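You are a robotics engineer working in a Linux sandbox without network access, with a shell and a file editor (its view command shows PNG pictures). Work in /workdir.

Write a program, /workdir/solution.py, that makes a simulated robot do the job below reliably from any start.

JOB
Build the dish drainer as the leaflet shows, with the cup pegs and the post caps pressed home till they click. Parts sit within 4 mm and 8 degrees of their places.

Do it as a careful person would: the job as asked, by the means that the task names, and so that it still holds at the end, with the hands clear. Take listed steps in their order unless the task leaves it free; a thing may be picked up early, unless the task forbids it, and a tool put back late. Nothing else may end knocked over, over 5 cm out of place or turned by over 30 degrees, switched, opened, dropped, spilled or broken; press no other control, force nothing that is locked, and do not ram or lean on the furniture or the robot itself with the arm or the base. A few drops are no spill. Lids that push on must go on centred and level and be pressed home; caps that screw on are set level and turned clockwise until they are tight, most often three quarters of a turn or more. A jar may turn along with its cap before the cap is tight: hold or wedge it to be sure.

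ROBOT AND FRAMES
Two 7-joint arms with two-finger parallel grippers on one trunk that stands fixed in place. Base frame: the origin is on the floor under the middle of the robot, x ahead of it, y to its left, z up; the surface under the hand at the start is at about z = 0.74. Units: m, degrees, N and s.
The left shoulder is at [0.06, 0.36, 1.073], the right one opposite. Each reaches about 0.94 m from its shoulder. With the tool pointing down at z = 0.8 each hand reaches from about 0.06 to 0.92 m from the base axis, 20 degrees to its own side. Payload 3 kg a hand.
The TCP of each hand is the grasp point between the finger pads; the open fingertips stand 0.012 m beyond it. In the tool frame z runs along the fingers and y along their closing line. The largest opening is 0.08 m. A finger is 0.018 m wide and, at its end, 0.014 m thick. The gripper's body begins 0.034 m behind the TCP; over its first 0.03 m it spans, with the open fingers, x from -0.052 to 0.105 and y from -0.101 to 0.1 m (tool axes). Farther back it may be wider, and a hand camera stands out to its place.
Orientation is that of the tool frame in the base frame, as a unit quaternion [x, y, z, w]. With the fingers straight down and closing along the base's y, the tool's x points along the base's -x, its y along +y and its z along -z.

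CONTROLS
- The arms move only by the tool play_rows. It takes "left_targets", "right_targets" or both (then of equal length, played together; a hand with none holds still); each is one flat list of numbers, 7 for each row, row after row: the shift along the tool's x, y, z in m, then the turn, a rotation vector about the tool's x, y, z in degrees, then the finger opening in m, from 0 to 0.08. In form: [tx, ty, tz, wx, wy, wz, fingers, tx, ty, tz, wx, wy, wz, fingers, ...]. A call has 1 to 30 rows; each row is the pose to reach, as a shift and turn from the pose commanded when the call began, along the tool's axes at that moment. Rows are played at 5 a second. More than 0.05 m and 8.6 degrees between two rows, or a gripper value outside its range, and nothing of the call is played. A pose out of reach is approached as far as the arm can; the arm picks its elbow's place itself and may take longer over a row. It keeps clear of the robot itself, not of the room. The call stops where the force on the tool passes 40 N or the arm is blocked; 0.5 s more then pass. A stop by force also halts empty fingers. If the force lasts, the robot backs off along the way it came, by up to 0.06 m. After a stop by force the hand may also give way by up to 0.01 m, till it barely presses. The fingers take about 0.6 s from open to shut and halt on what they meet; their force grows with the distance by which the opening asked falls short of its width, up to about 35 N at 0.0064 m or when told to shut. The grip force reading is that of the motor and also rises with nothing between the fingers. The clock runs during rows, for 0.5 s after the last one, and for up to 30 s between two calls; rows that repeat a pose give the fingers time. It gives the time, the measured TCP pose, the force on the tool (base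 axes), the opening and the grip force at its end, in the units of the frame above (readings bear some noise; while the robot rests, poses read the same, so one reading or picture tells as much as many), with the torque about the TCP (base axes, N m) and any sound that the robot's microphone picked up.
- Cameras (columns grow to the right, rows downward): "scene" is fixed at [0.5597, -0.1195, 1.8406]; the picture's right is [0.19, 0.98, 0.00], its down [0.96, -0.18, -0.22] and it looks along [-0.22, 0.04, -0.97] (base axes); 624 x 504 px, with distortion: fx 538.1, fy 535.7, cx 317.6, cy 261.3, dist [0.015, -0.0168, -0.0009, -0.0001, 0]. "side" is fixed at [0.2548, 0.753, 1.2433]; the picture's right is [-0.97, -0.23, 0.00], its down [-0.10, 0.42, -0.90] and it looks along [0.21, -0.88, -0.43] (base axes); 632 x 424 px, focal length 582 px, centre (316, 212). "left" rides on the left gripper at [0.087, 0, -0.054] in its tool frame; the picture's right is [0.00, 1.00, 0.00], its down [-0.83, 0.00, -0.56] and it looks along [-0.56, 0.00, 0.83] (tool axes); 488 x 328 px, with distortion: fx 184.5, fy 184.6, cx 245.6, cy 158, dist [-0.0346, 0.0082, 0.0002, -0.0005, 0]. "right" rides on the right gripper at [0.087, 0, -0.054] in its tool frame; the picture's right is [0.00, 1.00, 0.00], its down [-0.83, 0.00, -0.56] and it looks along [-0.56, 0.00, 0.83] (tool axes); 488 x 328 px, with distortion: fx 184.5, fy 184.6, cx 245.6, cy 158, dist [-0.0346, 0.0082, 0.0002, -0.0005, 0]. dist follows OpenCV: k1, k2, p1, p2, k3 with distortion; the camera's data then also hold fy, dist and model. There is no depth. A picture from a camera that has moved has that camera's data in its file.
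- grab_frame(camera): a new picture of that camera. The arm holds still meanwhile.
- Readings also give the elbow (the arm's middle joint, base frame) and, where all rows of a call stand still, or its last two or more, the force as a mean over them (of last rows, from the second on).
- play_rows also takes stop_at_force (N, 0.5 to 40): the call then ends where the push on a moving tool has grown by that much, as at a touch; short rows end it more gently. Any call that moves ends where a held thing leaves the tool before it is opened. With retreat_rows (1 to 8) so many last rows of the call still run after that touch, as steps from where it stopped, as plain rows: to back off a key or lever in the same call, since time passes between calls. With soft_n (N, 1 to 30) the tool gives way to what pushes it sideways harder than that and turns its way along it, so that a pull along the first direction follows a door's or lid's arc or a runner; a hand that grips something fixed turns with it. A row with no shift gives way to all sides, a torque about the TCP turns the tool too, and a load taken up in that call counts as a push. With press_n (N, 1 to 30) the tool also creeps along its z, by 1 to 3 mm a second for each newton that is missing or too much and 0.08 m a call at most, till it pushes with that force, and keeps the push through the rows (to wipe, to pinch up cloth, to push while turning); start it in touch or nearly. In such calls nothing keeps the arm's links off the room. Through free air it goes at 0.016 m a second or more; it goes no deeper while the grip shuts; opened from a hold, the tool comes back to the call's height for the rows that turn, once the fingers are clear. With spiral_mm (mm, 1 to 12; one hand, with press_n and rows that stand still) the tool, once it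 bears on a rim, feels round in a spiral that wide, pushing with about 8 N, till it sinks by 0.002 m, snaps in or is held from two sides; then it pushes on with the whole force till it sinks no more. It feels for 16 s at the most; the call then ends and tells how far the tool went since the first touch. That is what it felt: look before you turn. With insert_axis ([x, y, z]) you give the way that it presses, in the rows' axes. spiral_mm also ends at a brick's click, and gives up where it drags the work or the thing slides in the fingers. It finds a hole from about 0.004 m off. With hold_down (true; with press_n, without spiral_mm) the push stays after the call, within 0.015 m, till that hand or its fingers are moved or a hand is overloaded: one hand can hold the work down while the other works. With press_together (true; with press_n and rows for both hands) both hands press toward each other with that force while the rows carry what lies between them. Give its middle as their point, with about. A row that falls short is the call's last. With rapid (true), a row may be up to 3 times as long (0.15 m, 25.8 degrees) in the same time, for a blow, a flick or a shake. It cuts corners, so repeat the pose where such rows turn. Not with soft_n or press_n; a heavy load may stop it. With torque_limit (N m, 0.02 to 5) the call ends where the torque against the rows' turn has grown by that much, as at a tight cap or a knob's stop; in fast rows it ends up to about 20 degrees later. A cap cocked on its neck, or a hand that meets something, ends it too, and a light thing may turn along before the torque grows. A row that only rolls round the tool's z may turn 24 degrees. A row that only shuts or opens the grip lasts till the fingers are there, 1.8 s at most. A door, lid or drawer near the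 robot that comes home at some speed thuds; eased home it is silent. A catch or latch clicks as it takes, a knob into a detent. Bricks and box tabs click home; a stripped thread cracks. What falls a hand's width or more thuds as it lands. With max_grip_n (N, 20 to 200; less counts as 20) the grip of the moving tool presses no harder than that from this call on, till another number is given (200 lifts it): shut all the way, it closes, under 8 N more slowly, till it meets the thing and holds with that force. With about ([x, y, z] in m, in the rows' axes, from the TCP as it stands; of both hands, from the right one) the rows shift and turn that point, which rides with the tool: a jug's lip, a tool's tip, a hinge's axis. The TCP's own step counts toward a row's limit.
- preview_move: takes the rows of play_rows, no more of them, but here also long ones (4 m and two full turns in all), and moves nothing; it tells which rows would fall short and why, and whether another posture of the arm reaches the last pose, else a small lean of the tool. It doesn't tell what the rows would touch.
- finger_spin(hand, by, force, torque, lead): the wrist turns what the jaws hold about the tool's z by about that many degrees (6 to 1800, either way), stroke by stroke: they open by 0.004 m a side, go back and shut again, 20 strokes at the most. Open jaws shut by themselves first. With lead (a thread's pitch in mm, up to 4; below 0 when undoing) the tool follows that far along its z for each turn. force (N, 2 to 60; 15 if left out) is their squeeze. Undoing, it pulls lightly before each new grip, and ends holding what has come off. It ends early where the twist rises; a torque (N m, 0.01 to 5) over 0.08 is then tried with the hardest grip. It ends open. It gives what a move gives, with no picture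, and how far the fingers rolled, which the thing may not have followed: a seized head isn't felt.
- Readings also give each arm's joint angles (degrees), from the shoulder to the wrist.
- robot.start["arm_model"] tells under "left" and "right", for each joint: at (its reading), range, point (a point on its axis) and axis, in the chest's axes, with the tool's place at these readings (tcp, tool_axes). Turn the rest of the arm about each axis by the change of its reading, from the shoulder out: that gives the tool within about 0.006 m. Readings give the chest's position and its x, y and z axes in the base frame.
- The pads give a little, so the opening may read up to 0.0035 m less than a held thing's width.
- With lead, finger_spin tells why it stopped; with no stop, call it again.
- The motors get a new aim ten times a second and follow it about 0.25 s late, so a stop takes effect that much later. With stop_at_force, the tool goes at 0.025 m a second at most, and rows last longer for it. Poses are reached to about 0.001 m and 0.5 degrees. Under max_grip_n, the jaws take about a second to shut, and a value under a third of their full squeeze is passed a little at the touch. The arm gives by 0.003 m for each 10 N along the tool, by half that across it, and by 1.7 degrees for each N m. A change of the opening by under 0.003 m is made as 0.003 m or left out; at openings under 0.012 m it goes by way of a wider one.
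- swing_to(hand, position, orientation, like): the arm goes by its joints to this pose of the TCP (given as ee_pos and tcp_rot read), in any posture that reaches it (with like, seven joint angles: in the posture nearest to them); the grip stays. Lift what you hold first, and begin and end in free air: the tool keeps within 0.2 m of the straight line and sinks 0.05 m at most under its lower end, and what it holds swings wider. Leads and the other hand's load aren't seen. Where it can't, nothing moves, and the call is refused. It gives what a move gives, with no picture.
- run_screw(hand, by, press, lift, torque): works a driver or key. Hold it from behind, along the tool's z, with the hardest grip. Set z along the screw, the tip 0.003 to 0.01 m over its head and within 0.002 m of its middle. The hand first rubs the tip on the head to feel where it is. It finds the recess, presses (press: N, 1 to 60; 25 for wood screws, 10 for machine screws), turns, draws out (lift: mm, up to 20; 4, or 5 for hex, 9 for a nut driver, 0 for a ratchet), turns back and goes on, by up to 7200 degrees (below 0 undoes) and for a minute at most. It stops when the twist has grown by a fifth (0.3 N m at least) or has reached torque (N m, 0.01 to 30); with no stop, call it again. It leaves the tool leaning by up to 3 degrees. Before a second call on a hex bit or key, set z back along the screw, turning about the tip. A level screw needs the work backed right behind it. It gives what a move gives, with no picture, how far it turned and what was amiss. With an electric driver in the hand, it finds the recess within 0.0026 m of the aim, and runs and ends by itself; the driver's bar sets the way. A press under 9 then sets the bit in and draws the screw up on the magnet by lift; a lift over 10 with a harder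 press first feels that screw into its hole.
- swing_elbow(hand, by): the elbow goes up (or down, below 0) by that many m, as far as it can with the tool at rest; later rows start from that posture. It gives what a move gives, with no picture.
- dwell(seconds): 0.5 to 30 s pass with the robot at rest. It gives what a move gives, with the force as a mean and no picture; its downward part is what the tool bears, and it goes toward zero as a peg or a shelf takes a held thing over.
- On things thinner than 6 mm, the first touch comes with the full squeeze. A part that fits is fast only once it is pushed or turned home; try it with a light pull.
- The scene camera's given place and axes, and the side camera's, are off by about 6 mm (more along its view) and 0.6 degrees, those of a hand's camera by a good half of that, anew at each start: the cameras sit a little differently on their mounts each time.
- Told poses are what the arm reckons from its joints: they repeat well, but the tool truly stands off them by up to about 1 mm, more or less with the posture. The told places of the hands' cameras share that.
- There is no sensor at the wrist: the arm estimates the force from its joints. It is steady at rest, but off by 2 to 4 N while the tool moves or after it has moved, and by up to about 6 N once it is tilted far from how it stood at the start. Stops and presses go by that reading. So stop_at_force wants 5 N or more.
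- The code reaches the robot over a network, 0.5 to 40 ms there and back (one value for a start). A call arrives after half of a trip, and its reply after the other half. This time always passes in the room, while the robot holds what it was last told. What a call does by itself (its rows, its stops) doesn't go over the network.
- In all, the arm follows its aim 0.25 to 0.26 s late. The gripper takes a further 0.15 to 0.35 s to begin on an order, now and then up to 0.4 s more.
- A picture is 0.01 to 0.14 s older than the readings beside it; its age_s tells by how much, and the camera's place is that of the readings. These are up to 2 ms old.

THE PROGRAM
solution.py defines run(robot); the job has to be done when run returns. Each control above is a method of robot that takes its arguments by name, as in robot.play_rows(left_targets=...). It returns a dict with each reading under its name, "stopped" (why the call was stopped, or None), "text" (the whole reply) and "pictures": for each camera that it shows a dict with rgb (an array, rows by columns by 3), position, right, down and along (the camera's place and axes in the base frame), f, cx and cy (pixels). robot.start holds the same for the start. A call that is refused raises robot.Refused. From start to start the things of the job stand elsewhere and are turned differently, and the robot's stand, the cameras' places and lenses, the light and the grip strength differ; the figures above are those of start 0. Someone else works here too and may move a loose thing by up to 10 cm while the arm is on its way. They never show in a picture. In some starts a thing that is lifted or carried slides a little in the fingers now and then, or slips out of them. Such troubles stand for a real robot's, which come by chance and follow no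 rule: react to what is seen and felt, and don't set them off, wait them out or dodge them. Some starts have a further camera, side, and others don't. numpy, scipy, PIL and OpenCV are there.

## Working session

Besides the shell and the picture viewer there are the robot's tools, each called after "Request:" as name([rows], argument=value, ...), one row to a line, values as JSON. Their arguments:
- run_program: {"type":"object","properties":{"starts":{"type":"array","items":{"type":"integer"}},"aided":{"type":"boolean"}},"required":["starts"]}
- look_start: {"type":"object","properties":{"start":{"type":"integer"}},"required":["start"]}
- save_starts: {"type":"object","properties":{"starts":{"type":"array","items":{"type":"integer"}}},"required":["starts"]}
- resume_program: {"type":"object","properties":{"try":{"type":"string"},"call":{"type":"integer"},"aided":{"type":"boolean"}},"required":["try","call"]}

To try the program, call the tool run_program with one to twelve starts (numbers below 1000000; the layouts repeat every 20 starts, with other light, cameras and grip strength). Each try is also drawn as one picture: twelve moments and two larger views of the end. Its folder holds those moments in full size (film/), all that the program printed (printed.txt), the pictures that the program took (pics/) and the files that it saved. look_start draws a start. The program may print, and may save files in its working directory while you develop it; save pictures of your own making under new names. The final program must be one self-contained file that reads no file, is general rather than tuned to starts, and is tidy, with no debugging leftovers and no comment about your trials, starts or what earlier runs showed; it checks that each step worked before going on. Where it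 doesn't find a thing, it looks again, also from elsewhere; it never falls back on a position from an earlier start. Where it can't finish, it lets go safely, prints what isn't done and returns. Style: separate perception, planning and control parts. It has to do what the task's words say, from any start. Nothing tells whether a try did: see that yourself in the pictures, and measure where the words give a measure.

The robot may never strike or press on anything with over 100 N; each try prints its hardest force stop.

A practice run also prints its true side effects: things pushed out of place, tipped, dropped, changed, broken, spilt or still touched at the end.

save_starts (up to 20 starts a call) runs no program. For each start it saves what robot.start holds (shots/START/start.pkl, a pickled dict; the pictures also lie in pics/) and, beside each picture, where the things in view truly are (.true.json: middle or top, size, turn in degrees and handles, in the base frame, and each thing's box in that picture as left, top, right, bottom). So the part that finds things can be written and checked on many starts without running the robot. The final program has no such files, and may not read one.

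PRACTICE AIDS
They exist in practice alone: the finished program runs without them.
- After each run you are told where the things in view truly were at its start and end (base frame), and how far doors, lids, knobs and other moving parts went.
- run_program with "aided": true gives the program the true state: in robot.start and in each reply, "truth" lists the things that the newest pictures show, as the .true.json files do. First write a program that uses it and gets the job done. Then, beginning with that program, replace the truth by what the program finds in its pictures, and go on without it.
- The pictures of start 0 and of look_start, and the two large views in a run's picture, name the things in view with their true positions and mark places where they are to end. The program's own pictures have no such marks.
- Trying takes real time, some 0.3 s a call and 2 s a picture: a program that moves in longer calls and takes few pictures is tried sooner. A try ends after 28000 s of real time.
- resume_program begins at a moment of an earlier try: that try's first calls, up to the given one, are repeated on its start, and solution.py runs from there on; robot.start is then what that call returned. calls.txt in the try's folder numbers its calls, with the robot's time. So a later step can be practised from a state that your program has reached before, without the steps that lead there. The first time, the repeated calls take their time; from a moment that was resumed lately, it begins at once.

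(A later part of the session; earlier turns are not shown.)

```bash
cd /workdir; ls; ls dev; wc -l dev/p*.py solution.py
```

```text
dev
pics
runs
shots
solution.py
start0
truth.py
ba0.py
brief.py
build.py
cal.pkl
e1.py
e2.py
e3.py
ev.py
exp.py
explib.py
f0.pkl
f1.pkl
f10.pkl
f11.pkl
f14.pkl
f15.pkl
f16.pkl
f17.pkl
f18.pkl
f19.pkl
f4.pkl
f5.pkl
f6.pkl
f7.pkl
f8.pkl
f9.pkl
lib.py
log.txt
mont.py
o1.txt
o2.txt
old
old2
old3
old4
ov0.py
p0_head.py
p1_models.py
p2_perception.py
p3_world.py
p4_plan.py
p5_control.py
p6_job.py
p7_debug.py
s0.pkl
s1.pkl
s10.pkl
s11.pkl
s12.pkl
s13.pkl
s14.pkl
s15.pkl
s16.pkl
s17.pkl
s18.pkl
s19.pkl
s2.pkl
s20.pkl
s21.pkl
s22.pkl
s23.pkl
s24.pkl
s25.pkl
s26.pkl
s27.pkl
s28.pkl
s29.pkl
s3.pkl
s30.pkl
s4.pkl
s5.pkl
s6.pkl
s7.pkl
s8.pkl
s9.pkl
sub.py
sv.py
t1.py
t10.py
t11.py
t12.py
t13.py
t14.py
t15.py
t16.py
t16b.py
t17.py
t18.py
t19.py
t2.py
t20.py
t21.py
t22.py
t23.py
t24.py
t25.py
t3.py
t4.py
t5.py
t6.py
t7.py
t8.py
t9.py
vis0.py
w0.pkl
w1.pkl
w2.pkl
w3.pkl
w4.pkl
w5.pkl
w6.pkl
w7.pkl
w8.pkl
w9.pkl
x0.npy
    96 dev/p0_head.py
   334 dev/p1_models.py
   391 dev/p2_perception.py
   230 dev/p3_world.py
   417 dev/p4_plan.py
   148 dev/p5_control.py
   521 dev/p6_job.py
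    47 dev/p7_debug.py
  2184 solution.py
  4368 total
```

```bash
cd /workdir/dev; cat p0_head.py p1*.py
```

```text
"""Build the dish drainer: hoops, pegs, pots, posts, rails and caps, in the leaflet's order.

Perception fits models of the parts to the edges in the hand cameras' pictures.
Planning chooses the arm and a grasp that clears everything around it.
Control moves the arms, with guarded contacts. The job ties the three together.
Units are metres and degrees; a pose is a 4 x 4 matrix.
"""
import copy
import itertools
from collections import namedtuple

import cv2
import numpy as np
from scipy.spatial import cKDTree
from scipy.spatial.transform import Rotation

# ---------------------------------------------------------------------------
# Geometry
# ---------------------------------------------------------------------------

MM = 0.001


def pose(x=0.0, y=0.0, z=0.0, yaw=0.0, pitch=0.0, roll=0.0):
    result = np.eye(4)
    result[:3, :3] = Rotation.from_euler("ZYX", [yaw, pitch, roll], degrees=True).as_matrix()
    result[:3, 3] = x, y, z
    return result


def twist(vector):
    """The pose given by a shift and a rotation vector."""
    result = np.eye(4)
    result[:3, :3] = Rotation.from_rotvec(vector[3:], degrees=True).as_matrix()
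    result[:3, 3] = vector[:3]
    return result


def difference(start, end):
    """The shift and rotation vector from start to end, in the axes of start."""
    step = inverse(start) @ end
    return np.r_[step[:3, 3], Rotation.from_matrix(step[:3, :3]).as_rotvec(degrees=True)]


def inverse(frame):
    return np.linalg.inv(frame)


def carry(frame, points):
    return np.asarray(points) @ frame[:3, :3].T + frame[:3, 3]


def shifted(frame, x=0.0, y=0.0, z=0.0):
    return pose(x, y, z) @ frame


def at_height(frame, z):
    return shifted(frame, z=z - frame[2, 3])


def heading(frame):
    return np.degrees(np.arctan2(frame[1, 0], frame[0, 0]))


def tilt(frame):
    return np.degrees(np.arccos(np.clip(frame[2, 2], -1, 1)))


def upright(frame):
    return pose(*frame[:3, 3], heading(frame))


def about(height, change):
    return pose(z=height) @ change @ pose(z=-height)


def wrap(angle, period=360.0):
    return (angle + period / 2) % period - period / 2


def apart(one, other):
    """The level distance between two poses."""
    return np.linalg.norm(one[:2, 3] - other[:2, 3])


def unit(vectors):
    return vectors / np.maximum(np.linalg.norm(vectors, axis=-1, keepdims=True), 1e-12)


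def spaced(low, high, step):
    return np.linspace(low, high, max(2, int(np.ceil((high - low) / step)) + 1))


def lattice(*lines):
    return np.array(list(itertools.product(*lines)))


# ---------------------------------------------------------------------------
# Models of the things, in mm, each with its origin under its middle
# ---------------------------------------------------------------------------

# What tells an edge's inner side from its outer one: weights on red, green and blue.
LIGHT, DARK, BLUE, GREY, BLACK, WHITE, ANY = range(7)
CUES = np.array([[1, 1, 1], [-1, -1, -1], [-2, 0, 2], [-3, 0, 4.5], [-3, 0, 1.2], [0, 0, 3], [0, 0, 0]]) / 3

Edges = namedtuple("Edges", "points along inward cue")
Contour = namedtuple("Contour", "solid cue lowest highest step", defaults=(-1, 1000, 2))
Wire = namedtuple("Wire", "line radius glossy")


def joined(groups):
    return Edges(*(np.concatenate(column) for column in zip(*groups)))


def chosen(edges, mask):
    return Edges(*(column[mask] for column in edges))


def circle(radius, z, x=0.0, y=0.0, count=None):
    angles = np.linspace(0, 2 * np.pi, count or max(32, int(radius * 2)), endpoint=False)
    return np.c_[x + radius * np.cos(angles), y + radius * np.sin(angles), 0 * angles + z] * MM


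def round_edge(radius, z, cue, x=0.0, y=0.0):
    points = circle(radius, z, x, y)
    inward = unit(points.mean(0) - points)
    return Edges(points, np.cross(inward, [0, 0, 1]), inward, np.full(len(points), cue))


def polygon_edge(corners, cue, step):
    """Evenly spaced edge points round a closed convex polygon."""
    sides = np.roll(corners, -1, 0) - corners
    lengths = np.linalg.norm(sides, axis=1)
    ends = np.cumsum(lengths)
    places = np.arange(step / 2, ends[-1], step)
    side = np.searchsorted(ends, places)
    along = unit(sides[side])
    points = corners[side] + along * (places - ends[side] + lengths[side])[:, None]
    inward = corners.mean(0) - points
    inward -= along * (inward * along).sum(1, keepdims=True)
    return Edges(points, along, unit(inward), np.full(len(points), cue))


def square_edge(length_x, length_y, z, cue):
    corners = np.array([[i * length_x / 2, j * length_y / 2, z]
                        for i, j in ((1, 1), (-1, 1), (-1, -1), (1, -1))])
    return polygon_edge(corners * MM, cue, 5 * MM)


def turned(*profile, x=0.0, y=0.0):
    """Surface points of a convex body of revolution, from (radius, height) pairs."""
    rings = []
    for (r0, z0), (r1, z1) in zip(profile, profile[1:]):
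        for z in spaced(z0, z1, 6):
            rings.append(circle(np.interp(z, [z0, z1], [r0, r1]), z, x, y, 32))
    return np.concatenate(rings)


def block(length_x, length_y, height):
    """Points on the top of a box and round its foot."""
    top = [[x, y, height] for x in spaced(-length_x / 2, length_x / 2, 6)
           for y in spaced(-length_y / 2, length_y / 2, 6)]
    return np.r_[np.array(top) * MM, square_edge(length_x, length_y, 0, ANY).points]


def highest(points):
    """The highest of these points over each small patch of ground."""
    points = points[np.argsort(-points[:, 2])]
    return points[np.unique(np.round(points[:, :2] / (2 * MM)), axis=0, return_index=True)[1]]


def silhouette(solid, eye):
    """The points of a convex solid that make its outline as seen from the eye, in order."""
    rays = solid - eye
    ahead = unit(rays.mean(0))
    across = np.linalg.svd(ahead[None])[2][1:]
    flat = rays @ across.T / np.maximum(rays @ ahead, MM)[:, None]
    return solid[cv2.convexHull(flat.astype(np.float32), returnPoints=False).ravel()]


def wire_edges(wire, eye):
    """The two flanks of a bent wire; of a glossy one, only the middle shows where it lies across the view."""
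    along = unit(np.gradient(wire.line, axis=0))
    across = np.cross(along, unit(wire.line - eye))
    shines = (np.linalg.norm(across, axis=1) > 0.8) & wire.glossy
    radius = wire.radius * np.where(shines, 0.75, 1)[:, None]
    return joined([Edges(wire.line + side * radius, along, -side, np.where(shines, WHITE, ANY))
                   for side in (unit(across), -unit(across))])


def within(outline, eye, points):
    sides = (points - eye) @ np.cross(outline - eye, np.roll(outline, -1, 0) - eye).T
    return (sides > 0).all(1) | (sides < 0).all(1)


class Shape:
    """Convex solids, for clearance and occlusion, and the edges that a camera sees of them.

    Layers run from the top down, and a contour hides what lies behind it in later layers.
    A flat layer shows from above, or from below if it lies on the underside.
    The mark is a flat outline, as seen from above, by which the thing is searched for.
    """

    def __init__(self, name, solids, layers, mark=None, symmetry=0):
        self.name, self.solids, self.layers, self.mark, self.symmetry = name, solids, layers, mark, symmetry
        self.points = np.concatenate(solids)
        self.tops = highest(self.points)
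        self.height, self.floor = self.tops[:, 2].max(), -1.0

    def sunk(self, depth):
        """The same shape, with its feet hidden in their holes."""
        shape = copy.copy(self)
        shape.floor = depth
        return shape

    def edges(self, eye):
        groups, screens = [], []
        for layer in self.layers:
            edges, own = layer, []
            if isinstance(layer, Contour):
                own = [silhouette(layer.solid, eye)]
                edges = polygon_edge(own[0], layer.cue, layer.step * MM)
                heights = edges.points[:, 2] / MM
                edges = chosen(edges, (heights >= layer.lowest) & (heights <= layer.highest))
            elif isinstance(layer, Wire):
                edges = wire_edges(layer, eye)
            elif not np.ptp(layer.points[:, 2]) and (eye[2] - layer.points[0, 2]) * (layer.points[0, 2] - MM) < 0:
                continue
            for screen in screens:
                edges = chosen(edges, ~within(screen, eye, edges.points))
            groups.append(chosen(edges, edges.points[:, 2] > self.floor))
            screens += own
        return joined(groups)


def places(xs, ys, z):
    return [pose(x * MM, y * MM, z * MM) for y in ys for x in xs]


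def base_shape():
    sockets = ([(x, y, 28.2, 7.3, 5.2) for x in (-42, 42) for y in (38, 72, 106, 140)]
               + [(x, y, 25.4, 9.7, 7.1) for x in (-38, 38) for y in (-62, -4)]
               + [(x, y, 30.0, 9.9, 7.0) for x in (-82, 82) for y in (-165, 165)]
               + [(x, -126, 20.5, 32.2, 27.6) for x in (-34, 34)])
    lines = [square_edge(200, 364, 16, GREY), square_edge(196, 360, 16, DARK)]
    for x, y, z, outer, inner in sockets:
        lines += [round_edge(outer, z, LIGHT, x, y), round_edge(inner, z, DARK, x, y)]
    solids = [np.r_[block(196, 360, 10), lines[0].points, lines[1].points]]
    solids += [turned((outer, 10), (outer, z), x=x, y=y) for x, y, z, outer, _ in sockets]
    return Shape("base", solids, lines, mark=lines[0], symmetry=360)


def hoop_wires(heights, angles, glossy):
    """A hoop's two legs, with points at these heights and at these angles along their bends."""
    line = [(42, 0, z) for z in heights] + [(24 + 18 * np.cos(a), 0, 69.5 + 18 * np.sin(a)) for a in np.radians(angles)]
    return [Wire(np.array(line) * (side, MM, MM), 3 * MM, glossy) for side in (-MM, MM)]


def hoop_shape():
    sleeve = carry(pose(z=87.5 * MM, pitch=90), turned((4.9, -25.3), (6.5, -23.7), (6.5, 23.7), (4.9, 25.3)))
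    legs = [turned((2.2, 0), (3, 1), (3, 70), x=x) for x in (-42, 42)]
    bends = [np.r_[circle(3, 70, 42 * side), circle(3, 84, 36 * side), circle(3, 90, 27 * side)]
             for side in (-1, 1)]
    layers = [Contour(sleeve, LIGHT, step=1.5)] + hoop_wires(spaced(2, 66, 4), spaced(0, 75, 15), True)
    return Shape("plate hoop", [sleeve] + legs + bends, layers, symmetry=180)


def peg_shape():
    stem, collar = turned((6.5, 18), (6.5, 92.4), (3.6, 96)), turned((8.7, 16.5), (8.7, 17.6))
    foot = turned((3, 0), (4, 1.5), (4, 16))
    return Shape("cup peg", [stem, collar, foot],
                 [Contour(stem, BLUE, 26), Contour(collar, BLUE), Contour(foot, BLUE, -1, 14)])


def post_shape():
    shaft, pin = turned((7.9, 19), (7.9, 104)), turned((3.6, 104), (3.6, 128), (2.2, 130))
    foot = turned((3, 0), (4, 1.5), (4, 19))
    layers = [Contour(pin, ANY, 112, step=1), round_edge(7.9, 104, LIGHT), Contour(shaft, ANY, 0, 98, 3),
              Contour(foot, ANY, -1, 14)]
    return Shape("corner post", [shaft, pin, foot], layers)


def pot_shape():
    wall = turned((27, 0), (27, 100))
    rim = [round_edge(26.9, 100, LIGHT), round_edge(24, 100, DARK)]
    return Shape("cutlery pot", [wall], rim + [Contour(wall, ANY, -1, 90, 4)], mark=joined(rim))


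def rail_shape():
    bar = block(19, 354, 14)
    holes = [round_edge(4.8, z, DARK, y=y) for y in (-165, 165) for z in (0, 14)]
    return Shape("side rail", [bar], holes + [Contour(bar, LIGHT, step=5)],
                 mark=square_edge(19, 354, 14, LIGHT), symmetry=180)


def cap_shape():
    body = turned((11.5, 0), (11.5, 15.5), (8.7, 18))
    layers = [round_edge(4.5, 0, DARK), Contour(body, BLACK, step=1.5)]
    return Shape("post cap", [body], layers, mark=round_edge(12.5, 10, BLACK))


def rack_shape():
    plate = block(110, 176, 18)
    return Shape("rack", [plate], [Contour(plate, GREY, step=2)], square_edge(110, 176, 18, GREY), 180)


def stocked_rack(*kinds):
    """A rack with its parts in it, to be recognised as a whole."""
    layers = []
    for kind in kinds:
        for place, layer in itertools.product(IN_RACK[kind], kind.layers):
            if isinstance(layer, Wire):
                layers.append(layer._replace(line=carry(place, layer.line[4::2])))
            elif isinstance(layer, Contour) and layer.highest > 18:
                layers.append(layer._replace(solid=carry(place, layer.solid), lowest=max(layer.lowest, 18), step=4))
    return Shape("stocked rack", RACK.solids, layers + RACK.layers, RACK.mark, 360)


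BASE, RACK = base_shape(), rack_shape()
HOOP, PEG, POT, POST, RAIL, CAP = (hoop_shape(), peg_shape(), pot_shape(), post_shape(),
                                   rail_shape(), cap_shape())

# Where the parts stand in their racks, and where the leaflet wants them on the base.
RACK_ROW = (-69, -23, 23, 69)
IN_RACK = {HOOP: places([0], RACK_ROW, 4), PEG: places([-35], RACK_ROW, 4),
           POST: places([35], RACK_ROW, 4)}
ON_BASE = {HOOP: places([0], (140, 106, 72, 38), 10), PEG: places((38, -38), (-4, -62), 10.7),
           POT: places((34, -34), [-126], 10), POST: places((82, -82), (-165, 165), 11),
           RAIL: places((82, -82), [0], 115), CAP: places((82, -82), (-165, 165), 129)}

# How a part is held and fitted.
#   height, width, yaw: the TCP's height over its foot, its width there, and the tool's yaw on it
#   swing, slide: how far the hand's camera can follow it, should it swing or slide down between the pads
#   entry: how deep it goes into or over its seat
#   margin: how high the hand may end with the part yet seated; None where only a click tells
Handling = namedtuple("Handling", "height width yaw swing slide entry margin")
HANDLING = {HOOP: Handling(0.084, 0.013, 0, 15, 0, 0.018, 0.013),
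            PEG: Handling(0.079, 0.013, 0, 0, 0, 0.015, None),
            POT: Handling(0.083, 0.054, 0, 0, 0.024, 0.011, 0.005),
            POST: Handling(0.101, 0.016, 0, 0, 0, 0.019, 0.014),
            RAIL: Handling(0.0145, 0.019, 90, 6, 0.01, 0.026, 0.005),
            CAP: Handling(0.0145, 0.023, 0, 0, 0, 0.012, None)}


def restyled(shape, *layers):
    """The same part with other edges."""
    return Shape(shape.name, shape.solids, layers, symmetry=shape.symmetry)


def pot_ends():
    arcs = []
    for z, way in ((0, 1), (100, -1)):
        ring = round_edge(27, z, WHITE)
        arcs.append(chosen(ring._replace(inward=0 * ring.inward + (0, 0, way)), ring.points[:, 0] < -0.012))
    return joined(arcs)


# A hoop from close by, and metal parts as they mirror the light when they lie with their -x side up.
HELD_HOOP = restyled(HOOP, Contour(HOOP.solids[0], LIGHT, step=30),
                     *hoop_wires((2, 14, 26, 36, 45, 53, 60, 65), spaced(0, 60, 4), False))
SLEEVE = restyled(HOOP, Contour(HOOP.solids[0], WHITE, step=1.5))
LYING_POST = restyled(POST, Contour(POST.solids[0], WHITE, step=3), Contour(POST.solids[1], WHITE, 106, step=1),
                      Contour(POST.solids[2], WHITE, -1, 17, 1))
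LYING_POT = restyled(POT, pot_ends(), Contour(turned((25.5, 0), (25.5, 100)), WHITE, 4, 96, 5))

# How a fallen part is sought: by a level outline (the mark) of a stretch of its body (the core).
#   spine: that stretch's middle on the part, with x along it
#   turns, tilts, slide, spins, rise: how the spine may differ from the mark that was found
Sign = namedtuple("Sign", "model mark core spine turns tilts slide spins rise",
                  defaults=([0], [0], 0.002, [0], 0.0025))
EITHER_WAY, SLANTS = (-4, 0, 4, 176, 180, 184), spaced(-56, 56, 7)
SIGNS = {
    HOOP: [Sign(HOOP, square_edge(48, 13, 0, WHITE), SLEEVE, pose(z=0.0875), (-5, 0, 5), SLANTS, 0.012,
                range(0, 360, 4))],
    PEG: [Sign(PEG, square_edge(70, 13, 0, BLUE), PEG, pose(z=0.056, pitch=-90), EITHER_WAY, SLANTS, 0.02)],
    POST: [Sign(LYING_POST, square_edge(84, 15, 0, WHITE), LYING_POST, pose(z=0.062, pitch=-90), EITHER_WAY,
                SLANTS, 0.03)],
    POT: [Sign(LYING_POT, square_edge(100, 46, 0, WHITE), LYING_POT, pose(-0.015, 0, 0.05, pitch=-90),
               (-8, -4, 0, 4, 8), SLANTS, 0.006, [0], 0.015),
          Sign(POT, round_edge(27, 0, WHITE), POT, pose(z=0.1)),
          Sign(POT, round_edge(27, 0, WHITE), POT, pose(roll=180))],
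    RAIL: [Sign(RAIL, square_edge(354, 17, 0, WHITE), RAIL, pose(z=0.007, yaw=90), (-1.5, 0, 1.5), SLANTS / 3, 0.03,
                range(-75, 91, 15))],
    CAP: [Sign(CAP, round_edge(12, 0, BLACK), CAP, pose(z=0.009, pitch=-90), range(0, 360, 24), spaced(-90, 90, 30))]}

# Where a fallen part can be gripped: a frame with x along the handle. A flat handle is gripped along
# its y only. A grip on a spare handle leaves room for the other hand to take the part over.
Handle = namedtuple("Handle", "frame width spare flat", defaults=(False, False))


def rod(heights, width, x=0):
    return [Handle(pose(x * MM, 0, z * MM, pitch=-90), width * MM, 12 < z <= 42) for z in heights]


HANDLES = {HOOP: rod((14, 28, 42, 56), 6, -42) + rod((14, 28, 42, 56), 6, 42) + [Handle(pose(z=0.0875), 0.013)],
           PEG: rod((30, 38, 55, 72, 89), 13),
           POST: rod([9], 8) + rod((29, 42, 60, 78, 95), 16) + rod([120], 7.2),
           POT: rod((14, 28, 40, 55, 70, 85), 54),
           RAIL: [Handle(pose(0, y * MM, 7 * MM, 90, 0, roll), width * MM, abs(y) > 120, True)
                  for y in (-125, -60, 0, 60, 125) for roll, width in ((0, 19), (90, 14))],
           CAP: rod([9], 23)}
ORDER = (HOOP, PEG, POT, POST, RAIL, CAP)
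TABLE = 0.74

# The tool pointing down, and its camera's nominal place on it.
DOWN = pose(pitch=180)
CAMERA = pose(0.0866, 0, -0.0538, pitch=-34.23) @ pose(yaw=90)


# The hand as boxes (lowest and highest corner) in the tool frame: body, bracket, camera and wrist.
HAND = np.array([[(-34, -103, -130), (34, 103, -34)], [(-52, -40, -130), (0, 40, -34)],
                 [(0, -26, -110), (106, 26, -34)], [(-60, -60, -300), (60, 60, -110)]]) * MM


def finger_boxes(opening):
    half = opening / 2 / MM
    boxes = []
    for width, inner, outer, low, high in ((9, 0, 14.5, -7, 12), (9, 1, 17, -11, -7), (9, 2, 20, -16, -11),
                                           (11, 7, 23, -21, -16), (11, 7, 26, -34, -21)):
        boxes += [[(-width, half + inner, low), (width, half + outer, high)],
                  [(-width, -half - outer, low), (width, -half - inner, high)]]
    return np.array(boxes) * MM


def hand_shape(opening, step):
    boxes = np.r_[HAND, finger_boxes(opening)]
    return Shape("hand", [lattice(*(spaced(*ends, step) for ends in box.T)) for box in boxes], [])


HAND_POINTS = hand_shape(0.04, 0.025).points
```

```bash
cd /workdir/dev; cat p2*.py
```

```text
# ---------------------------------------------------------------------------
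# Perception
# ---------------------------------------------------------------------------

Fit = namedtuple("Fit", "pose support count")

# How far a thing may be off a guess: its shift in m and its turn in degrees.
FLAT = np.array([0.02, 0.02, 1e-5, 1e-3, 1e-3, 10.0])
ROUND = np.array([0.02, 0.02, 1e-5, 1e-3, 1e-3, 1e-3])
LOOSE = np.array([0.02, 0.02, 0.006, 0.7, 0.7, 5.0])
SEATED = np.array([0.001, 0.001, 0.0005, 2.0, 2.0, 1.0])
GAMMA = 2.2
TABLE_AREA = (0.14, 0.96, -0.82, 0.58)
CELL = 0.01
FALLEN_HEIGHTS = np.r_[spaced(0.005, 0.04, 0.004), spaced(0.047, 0.14, 0.008)]


class View:
    """A picture with its camera; opening is that of the fingers which stand in it, if any."""

    def __init__(self, picture, mount=np.eye(4), opening=None):
        axes = np.column_stack([picture["right"], picture["down"], picture["along"]])
        self.told = np.eye(4)
        self.told[:3, :3] = Rotation.from_matrix(axes).as_matrix()
        self.told[:3, 3] = picture["position"]
        self.rgb = picture["rgb"].astype(np.float32)
        self.light = (self.rgb / 255) ** GAMMA
        self.size = np.array(self.rgb.shape[1::-1])
        self.focal = np.array([picture["f"], picture.get("fy", picture["f"])])
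        self.centre = np.array([picture["cx"], picture["cy"]])
        self.distortion = picture.get("dist", np.zeros(5))
        self.opening = opening
        self.remount(mount)

    def remount(self, mount):
        self.frame = self.told @ mount
        self.eye = self.frame[:3, 3]
        self.free = np.zeros(self.rgb.shape[:2], np.uint8)
        self.free[4:-4, 4:-4] = 1
        if self.opening is not None:
            palm = np.array([[-0.02, -0.1, -0.04], [0.019, 0.1, -0.034]])
            for box in [*finger_boxes(self.opening), palm]:
                self.paint(self.free, carry(self.tool, list(itertools.product(*box.T))), 0)

    @property
    def tool(self):
        return self.told @ inverse(CAMERA)

    def project(self, points, frame=None):
        frame = self.frame if frame is None else frame
        local = (points - frame[:3, 3]) @ frame[:3, :3]
        flat = np.clip(local[..., :2] / np.maximum(local[..., 2:], 1e-4), -3, 3)
        x, y = flat[..., 0], flat[..., 1]
        k1, k2, p1, p2, k3 = self.distortion
        r2 = np.minimum(x * x + y * y, 4)
        gain = 1 + r2 * (k1 + r2 * (k2 + r2 * k3))
        bent = np.stack([x * gain + 2 * p1 * x * y + p2 * (r2 + 2 * x * x),
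                         y * gain + p1 * (r2 + 2 * y * y) + 2 * p2 * x * y], -1)
        return bent * self.focal + self.centre

    def depth(self, points):
        return (points - self.eye) @ self.frame[:3, 2]

    def merit(self, points):
        """How well it shows the ground at these points: pixels to a mm, less for a slanting look."""
        rays = self.eye - points
        distance = np.linalg.norm(rays, axis=-1)
        return self.focal[0] * MM / distance * (rays[..., 2] / distance) ** 3

    def paint(self, image, solid, value):
        """Fill the outline of a convex solid, with a small margin."""
        solid = solid[self.depth(solid) > 0.005]
        if len(solid):
            hull = cv2.convexHull(np.round(self.project(solid)).astype(np.int32))
            cv2.fillConvexPoly(image, hull, value)
            cv2.polylines(image, [hull], True, value, 3)

    def cover(self, solids):
        """For each pixel, the depth of the nearest of these solids."""
        nearest = np.where(self.free, np.inf, -np.inf).astype(np.float32)
        for solid in solids:
            layer = np.full(nearest.shape, np.inf, np.float32)
            self.paint(layer, solid, float(self.depth(solid).min()))
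            np.minimum(nearest, layer, out=nearest)
        return nearest

    def sees(self, points, cover):
        pixels = np.clip(np.round(self.project(points)), 0, self.size - 1).astype(int)
        depth = self.depth(points)
        return (depth > 0.02) & (cover[pixels[:, 1], pixels[:, 0]] > depth - 0.01)

    def sample(self, pixels, image=None):
        image = self.rgb if image is None else image
        return cv2.remap(image, pixels.astype(np.float32), None, cv2.INTER_CUBIC)

    def visible_edges(self, shape, place, cover):
        """The model's edge points in view, with their pixels and inward normals in the picture."""
        edges = shape.edges(carry(inverse(place), self.eye))
        edges = chosen(edges, self.sees(carry(place, edges.points), cover))
        pixels = self.project(carry(place, edges.points))
        along = self.project(carry(place, edges.points + edges.along * 1e-4)) - pixels
        inward = self.project(carry(place, edges.points + edges.inward * 1e-4)) - pixels
        normals = unit(along[:, ::-1] * [1, -1])
        return edges, pixels, normals * np.where((normals * inward).sum(1, keepdims=True) < 0, -1, 1)


def contrast(inner, outer, cue):
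    """How strongly the colours on the two sides speak for an edge of this kind."""
    step = inner - outer
    signed = np.einsum("n...c,nc->n...", step, CUES[cue])
    unsigned = np.sqrt((step ** 2).mean(-1))
    is_any = (cue == ANY).reshape(-1, *[1] * (signed.ndim - 1))
    return np.where(is_any, unsigned, signed)


def trace(view, pixels, normals, cue, reach):
    """Along each normal: the offset of the best edge in pixels, and whether it is a clear one."""
    steps = np.arange(-reach - 1, reach + 1.01, 0.25)
    light = view.sample(pixels[:, None] + steps[:, None] * normals[:, None], view.light)
    level = np.maximum(light.mean((1, 2)), 1e-4)
    response = contrast(light[:, 6:], light[:, :-6], cue) / (GAMMA * level[:, None])
    steps = steps[3:-3]
    peaks = np.zeros(response.shape, bool)
    peaks[:, 1:-1] = (response[:, 1:-1] >= response[:, :-2]) & (response[:, 1:-1] > response[:, 2:])
    ranked = np.where(peaks, response * np.exp(-0.5 * (steps / reach) ** 2), -np.inf)
    best, rows = np.clip(ranked.argmax(1), 1, len(steps) - 2), np.arange(len(pixels))
    before, peak, after = (response[rows, best + k] for k in (-1, 0, 1))
    offsets = steps[best] + 0.125 * (before - after) / np.minimum(before - 2 * peak + after, -1e-9)
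    clear = peaks[rows, best] & (peak > 0.03 + 0.01 / level ** (1 / GAMMA))
    return np.where(clear, offsets, 0.0), clear


def adjust(residuals, values, spread):
    """One robust Gauss-Newton step on pixel residuals, with a prior that draws the values to zero."""
    now = residuals(values)
    slopes = np.stack([residuals(values + step) - now for step in np.diag(spread) * 1e-3], 1) * 1e3
    change = np.zeros(len(values))
    for scale in (2.0, 1.0, 0.5, 0.4, 0.4):
        weights = 4 / (1 + ((now + slopes @ change) / scale) ** 2)
        normal = slopes.T @ (slopes * weights[:, None]) + np.eye(len(values))
        change = -np.linalg.solve(normal, slopes.T @ (weights * now) + values / spread)
    return values + change * spread


def match(view, shape, place, cover, reach):
    """Model points, their normals, the edge pixels found for them, and the count of points tried."""
    edges, pixels, normals = view.visible_edges(shape, place, cover)
    if not len(pixels):
        return edges.points, normals, pixels, 0
    offsets, clear = trace(view, pixels, normals, edges.cue, reach)
    found = pixels + offsets[:, None] * normals
    return edges.points[clear], normals[clear], found[clear], len(pixels)


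def freed(shape):
    """The spread for a standing thing whose height is measured too."""
    return (FLAT if shape.symmetry else ROUND) + (0, 0, 0.001, 0, 0, 0)


def nudges(turns=(0,), heights=(0,)):
    return [pose(z=height, yaw=turn) for turn in turns for height in heights]


def leanings(shape):
    """The ways in which a part may lean in its holes."""
    return [pose(roll=lean) for lean in ((0, -2.5, 2.5, -5, 5) if shape is HOOP else (0,))]


def scan(views, covers, shape, guesses, shifts=np.zeros((1, 3))):
    """The guess, and its shift along its own axes, that puts the most contrast on the model's edges."""
    best_score, best = -np.inf, guesses[0]
    for place in guesses:
        total, count = np.zeros(len(shifts)), 10
        for view, cover in zip(views, covers):
            edges, _, normals = view.visible_edges(shape, place, cover)
            if len(normals):
                keep = slice(None, None, 1 + len(normals) * len(views) // 200)
                edges, normals = chosen(edges, keep), normals[keep, None]
                pixels = view.project(carry(place, edges.points[:, None] + shifts))
                inner, outer = view.sample(pixels + 0.8 * normals), view.sample(pixels - 0.8 * normals)
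                strength = contrast(inner, outer, edges.cue) / (20 + (inner + outer).mean(-1) / 2)
                total, count = total + np.tanh(3 * strength).sum(0), count + len(normals)
        if total.max() / count > best_score:
            best_score, best = total.max() / count, place @ pose(*shifts[total.argmax()])
    return best


def fit(views, shape, guess, spread=None, solids=(), radius=0.0, variants=None, pivot=0.0):
    """Refine a pose on the pictures' edges. Support is the share of visible edge that agrees.

    The search takes in level shifts up to the radius and the given variants of the guess.
    The thing turns about the point that lies at the pivot's height.
    """
    if not views:
        return Fit(guess, 0.0, 0)
    if spread is None:
        spread = FLAT if shape.symmetry else ROUND
    solids = [solid for solid in solids if solid[:, 2].max() > guess[2, 3] + 0.02]
    covers = [view.cover(solids) for view in views]
    if radius or variants:
        pixel = np.linalg.norm(guess[:3, 3] - views[0].eye) / views[0].focal[0]
        line = np.unique(spaced(-radius, radius, np.clip(0.7 * pixel, 0.0006, 0.002)))
        shifts = lattice(line, line, [0])
        shifts = shifts[np.linalg.norm(shifts, axis=1) <= radius]
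        guess = scan(views[:1], covers, shape, [guess @ variant for variant in variants or nudges()], shifts)

    def place(trial):
        return guess @ about(pivot, twist(trial))

    def residuals(trial):
        return np.concatenate([((view.project(carry(place(trial), points)) - found) * normals).sum(1)
                               for view, (points, normals, found, _) in zip(views, matches)])

    values = np.zeros(6)
    for reach in (2.5, 1.5, 1.25, 1.25):
        matches = [match(view, shape, place(values), cover, reach) for view, cover in zip(views, covers)]
        values = adjust(residuals, values, spread)
    tried = sum(entry[3] for entry in matches)
    return Fit(place(values), (np.abs(residuals(values)) < 0.8).sum() / max(tried, 1), tried)


def fit_held(view, shape, held, least=-0.003, most=0.0):
    """A held part's pose in the tool frame, if it has swung between the pads or slid down this far."""
    handling = HANDLING[shape]
    swings = sorted(np.unique(spaced(-handling.swing, handling.swing, 1.2)), key=abs)
    slides = spaced(least, most, 0.0015) if most else [0]
    variants = [about(handling.height, pose(z=-slide, roll=swing)) for slide in slides for swing in swings]
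    spread = np.array([1e-4, 3e-4, 0.002 if most else 1e-4, 1.2 if handling.swing else 0.01, 0.01, 0.01])
    # A hoop's leg is faint beside what lies behind it, so each of its swings is fitted by itself.
    model, groups = (HELD_HOOP, [[variant] for variant in variants]) if shape is HOOP else (shape, [variants])
    found = max((fit([view], model, view.tool @ held, spread, variants=group, pivot=handling.height)
                 for group in groups), key=lambda each: each.support)
    return found._replace(pose=inverse(view.tool) @ found.pose)


def table_grid(step, z, area=TABLE_AREA):
    x0, x1, y0, y1 = area
    return np.stack(np.broadcast_arrays(np.arange(x0, x1, step)[:, None], np.arange(y0, y1, step), z), -1)


def slope_map(views, masks, grid, cue):
    """Which way, and how clearly, the cue rises at the points of a level grid."""
    slopes, weights = 0, 1e-5
    for view, mask in zip(views, masks):
        pixels = view.project(grid)
        valid = cv2.erode(view.sample(pixels, mask), np.ones((3, 3))) * (view.depth(grid) > 0.02)
        weight = valid * view.merit(grid) ** 2
        colours = cv2.GaussianBlur(view.sample(pixels), (0, 0), 0.6)
        slope = np.stack(np.gradient(colours @ CUES[cue]))
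        slopes = slopes + slope * weight / (np.linalg.norm(slope, axis=0) + 2 + 0.04 * colours.mean(-1))
        weights = weights + weight
    return (slopes / weights).astype(np.float32)


def spot(views, mark, heights, most, area=TABLE_AREA, solids=()):
    """Level poses at which a mark shows, the clearest first; what the solids hide is left out."""
    radii = np.linalg.norm(mark.points[:, :2], axis=1)
    step = 0.004 if radii.max() > 0.1 else 0.002
    half, signs = int(radii.max() / step) + 2, np.where(mark.cue == mark.cue[0], 1, -1)[:, None]
    kernels = {}
    for turn in np.arange(-90, 90, max(2, 0.15 / radii.max())) if np.ptp(radii) > 0.005 else [0]:
        cells = np.round(carry(pose(yaw=turn), mark.points)[:, :2] / step).astype(int) + half
        kernels[turn] = np.zeros((2 * half + 1, 2 * half + 1, 2), np.float32)
        np.add.at(kernels[turn], tuple(cells.T), (carry(pose(yaw=turn), mark.inward) * signs)[:, :2] / len(cells))
    masks = [(view.cover(solids) == np.inf).astype(np.uint8) for view in views]
    ground = table_grid(step, TABLE, area)
    best, levels_and_turns = np.full(ground.shape[:2], -np.inf), np.zeros((*ground.shape[:2], 2))
    for height in heights:
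        slopes = slope_map(views, masks, ground + (0, 0, height), mark.cue[0])
        for turn, kernel in kernels.items():
            score = sum(cv2.filter2D(slopes[k], -1, kernel[..., k], borderType=cv2.BORDER_CONSTANT) for k in (0, 1))
            levels_and_turns[score > best] = TABLE + height, turn
            np.maximum(best, score, out=best)
    rows, columns = np.nonzero((best > 0.15) & (best >= cv2.dilate(best, np.ones((9, 9)))))
    order = np.argsort(-best[rows, columns])[:most]
    if _LAST.get('v'): print(np.round(best[rows, columns][order], 2))  # DEBUG
    return [pose(*ground[i, j, :2], *levels_and_turns[i, j]) for i, j in zip(rows[order], columns[order])]


def spot_standing(views, shape, most):
    """Rough poses of a thing that stands on the table."""
    return [at_height(place, TABLE) for place in spot(views, shape.mark, [shape.mark.points[0, 2]], most)]


def fit_fallen(views, model, guess, solids):
    """Refine the pose of a part that may lie in any way."""
    spread = np.array([0.003, 0.003, 0.003, 4, 4, 4 if model.symmetry else 1e-3])
    return fit(views, model, guess, spread, solids, pivot=model.height / 2)


def holes_near_foot(views, covers, place):
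    """Whether a lying pot has been taken the wrong way round: its band of holes is nearer to the rim."""
    lead = 0
    for view, cover in zip(views, covers):
        for x, y, _ in circle(27, 0, count=72)[26:47]:
            lines = carry(place, [[(x, y, z) for z in spaced(low, low + 0.016, MM)] for low in (0.008, 0.076)])
            if view.sees(lines.reshape(-1, 3), cover).all():
                foot, rim = np.log(view.sample(view.project(lines)).mean(-1) + 10).std(1)
                lead += np.tanh(20 * (foot - rim))
    return lead > 0


def follow_sign(views, sign, mark, solids):
    """Fit a fallen part, starting from the pose at which its mark showed."""
    covers, spine = [view.cover(solids) for view in views], mark
    fine = np.array([-2.5, 0, 2.5]) * np.ptp(sign.tilts) / 112
    for model, angles, slide, rise in ((sign.core, (sign.turns, sign.tilts, [0]), sign.slide, sign.rise),
                                       (sign.core, (fine / 2, fine, [0]), 0.003, 0.0025),
                                       (sign.model, ([0], [0], sign.spins), 0.001, 0.0025)):
        guesses = [spine @ pose(0, 0, 0, *turn) @ inverse(sign.spine) for turn in lattice(*angles)]
        shifts = lattice(spaced(-slide, slide, 0.002), (-0.5, 0, 0.5), spaced(-rise, rise, 0.0025)) * (1, rise, 1)
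        spine = scan(views, covers, model, guesses, shifts @ sign.spine[:3, :3].T) @ sign.spine
    found = fit_fallen(views, sign.model, spine @ inverse(sign.spine), solids)
    if sign.model is LYING_POT and holes_near_foot(views, covers, found.pose):
        return found._replace(pose=found.pose @ about(POT.height / 2, pose(roll=180)))
    return found


def find_base(view, support=0.55):
    guesses = [guess @ pose(yaw=turn) for guess in spot_standing([view], BASE, 2) for turn in (0, 180)]
    variants = nudges((-1.5, 0, 1.5), (-0.008, 0, 0.008))
    fits = [fit([view], BASE, guess, LOOSE, (), 0.012, variants) for guess in guesses]
    best = max(fits, key=lambda found: found.support * found.count, default=None)
    return best.pose if best and best.support > support else None


def calibrate(views, base):
    """The camera's true seat on its hand and the base's pose, from several views; None if they disagree."""
    spread = np.r_[[0.004] * 3, [0.5] * 3, 0.02, 0.02, 0.003, 1e-3, 1e-3, 10, [0.0003] * 3 * len(views)]
    values = np.zeros(len(spread))
    for radius, variants in ((0.014, nudges((-1, 0, 1), spaced(-0.012, 0.012, 0.006))), (0.004, nudges())):
        place = base @ twist(values[6:12])
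        singles = [fit([view], BASE, place, LOOSE, (), radius, variants) for view in views]
        bar = max(0.4, 0.75 * max(single.support for single in singles))
        matches = [(view, *match(view, BASE, single.pose, view.cover(()), 1.25)[:3])
                   for view, single in zip(views, singles) if single.support > bar]
        if len(matches) < 3:
            return None

        def residuals(trial):
            mount, place = twist(trial[:6]), base @ twist(trial[6:12])
            return np.concatenate([
                ((view.project(carry(place, points) + slack, view.told @ mount) - found) * normals).sum(1)
                for (view, points, normals, found), slack in zip(matches, trial[12:].reshape(-1, 3))])

        for _ in range(4):
            values = adjust(residuals, values, spread)
        for view in views:
            view.remount(twist(values[:6]))
    if np.abs(values[12:]).max() > 0.0015:
        return None
    return twist(values[:6]), base @ twist(values[6:12])


def wood_mask(view, base):
    """Which pixels show the table's wood: its hue is learnt round the base, and grey on the base."""
    logs = np.log(cv2.GaussianBlur(view.rgb, (0, 0), 1.0) + 6)
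    hue = logs[..., 0] - logs[..., 2]
    cover, learnt = view.cover(()), []
    for ring in (square_edge(270, 420, 0, ANY), square_edge(140, 300, 8, ANY)):
        points = carry(base, ring.points)
        points = points[view.sees(points, cover)]
        if len(points) < 20:
            return None
        learnt.append(view.sample(view.project(points)[None], hue))
    wood, grey = np.percentile(learnt[0], 70), np.median(learnt[1])
    return cv2.medianBlur((hue > grey + 0.6 * (wood - grey)).astype(np.uint8), 3) * view.free


def map_table(views, base):
    """The table's outline, and how high something may stand on each cell of its grid.

    Space is empty wherever some camera sees wood through it.
    """
    masks = [(view, mask) for view in views if (mask := wood_mask(view, base)) is not None]
    heights = np.zeros(table_grid(CELL, 0).shape[:2])
    standing = np.ones(heights.shape, bool)
    for height in np.arange(0, 0.3, CELL):
        grid = table_grid(CELL, TABLE + height)
        empty = np.any([(view.sample(view.project(grid), mask) > 0) & (view.depth(grid) > 0.02)
                        for view, mask in masks], 0)
        if height == 0:
            _, labels, sizes, _ = cv2.connectedComponentsWithStats(empty.astype(np.uint8), connectivity=4)
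            top = labels == 1 + sizes[1:, cv2.CC_STAT_AREA].argmax()
            hull = cv2.convexHull(np.argwhere(top)[:, ::-1].astype(np.int32))
            inside = cv2.fillConvexPoly(np.zeros(heights.shape, np.uint8), hull, 1)
            standing &= cv2.erode(inside, np.ones((5, 5))) > 0
        standing &= ~empty
        heights[standing] = height + CELL
    return inside > 0, heights
```

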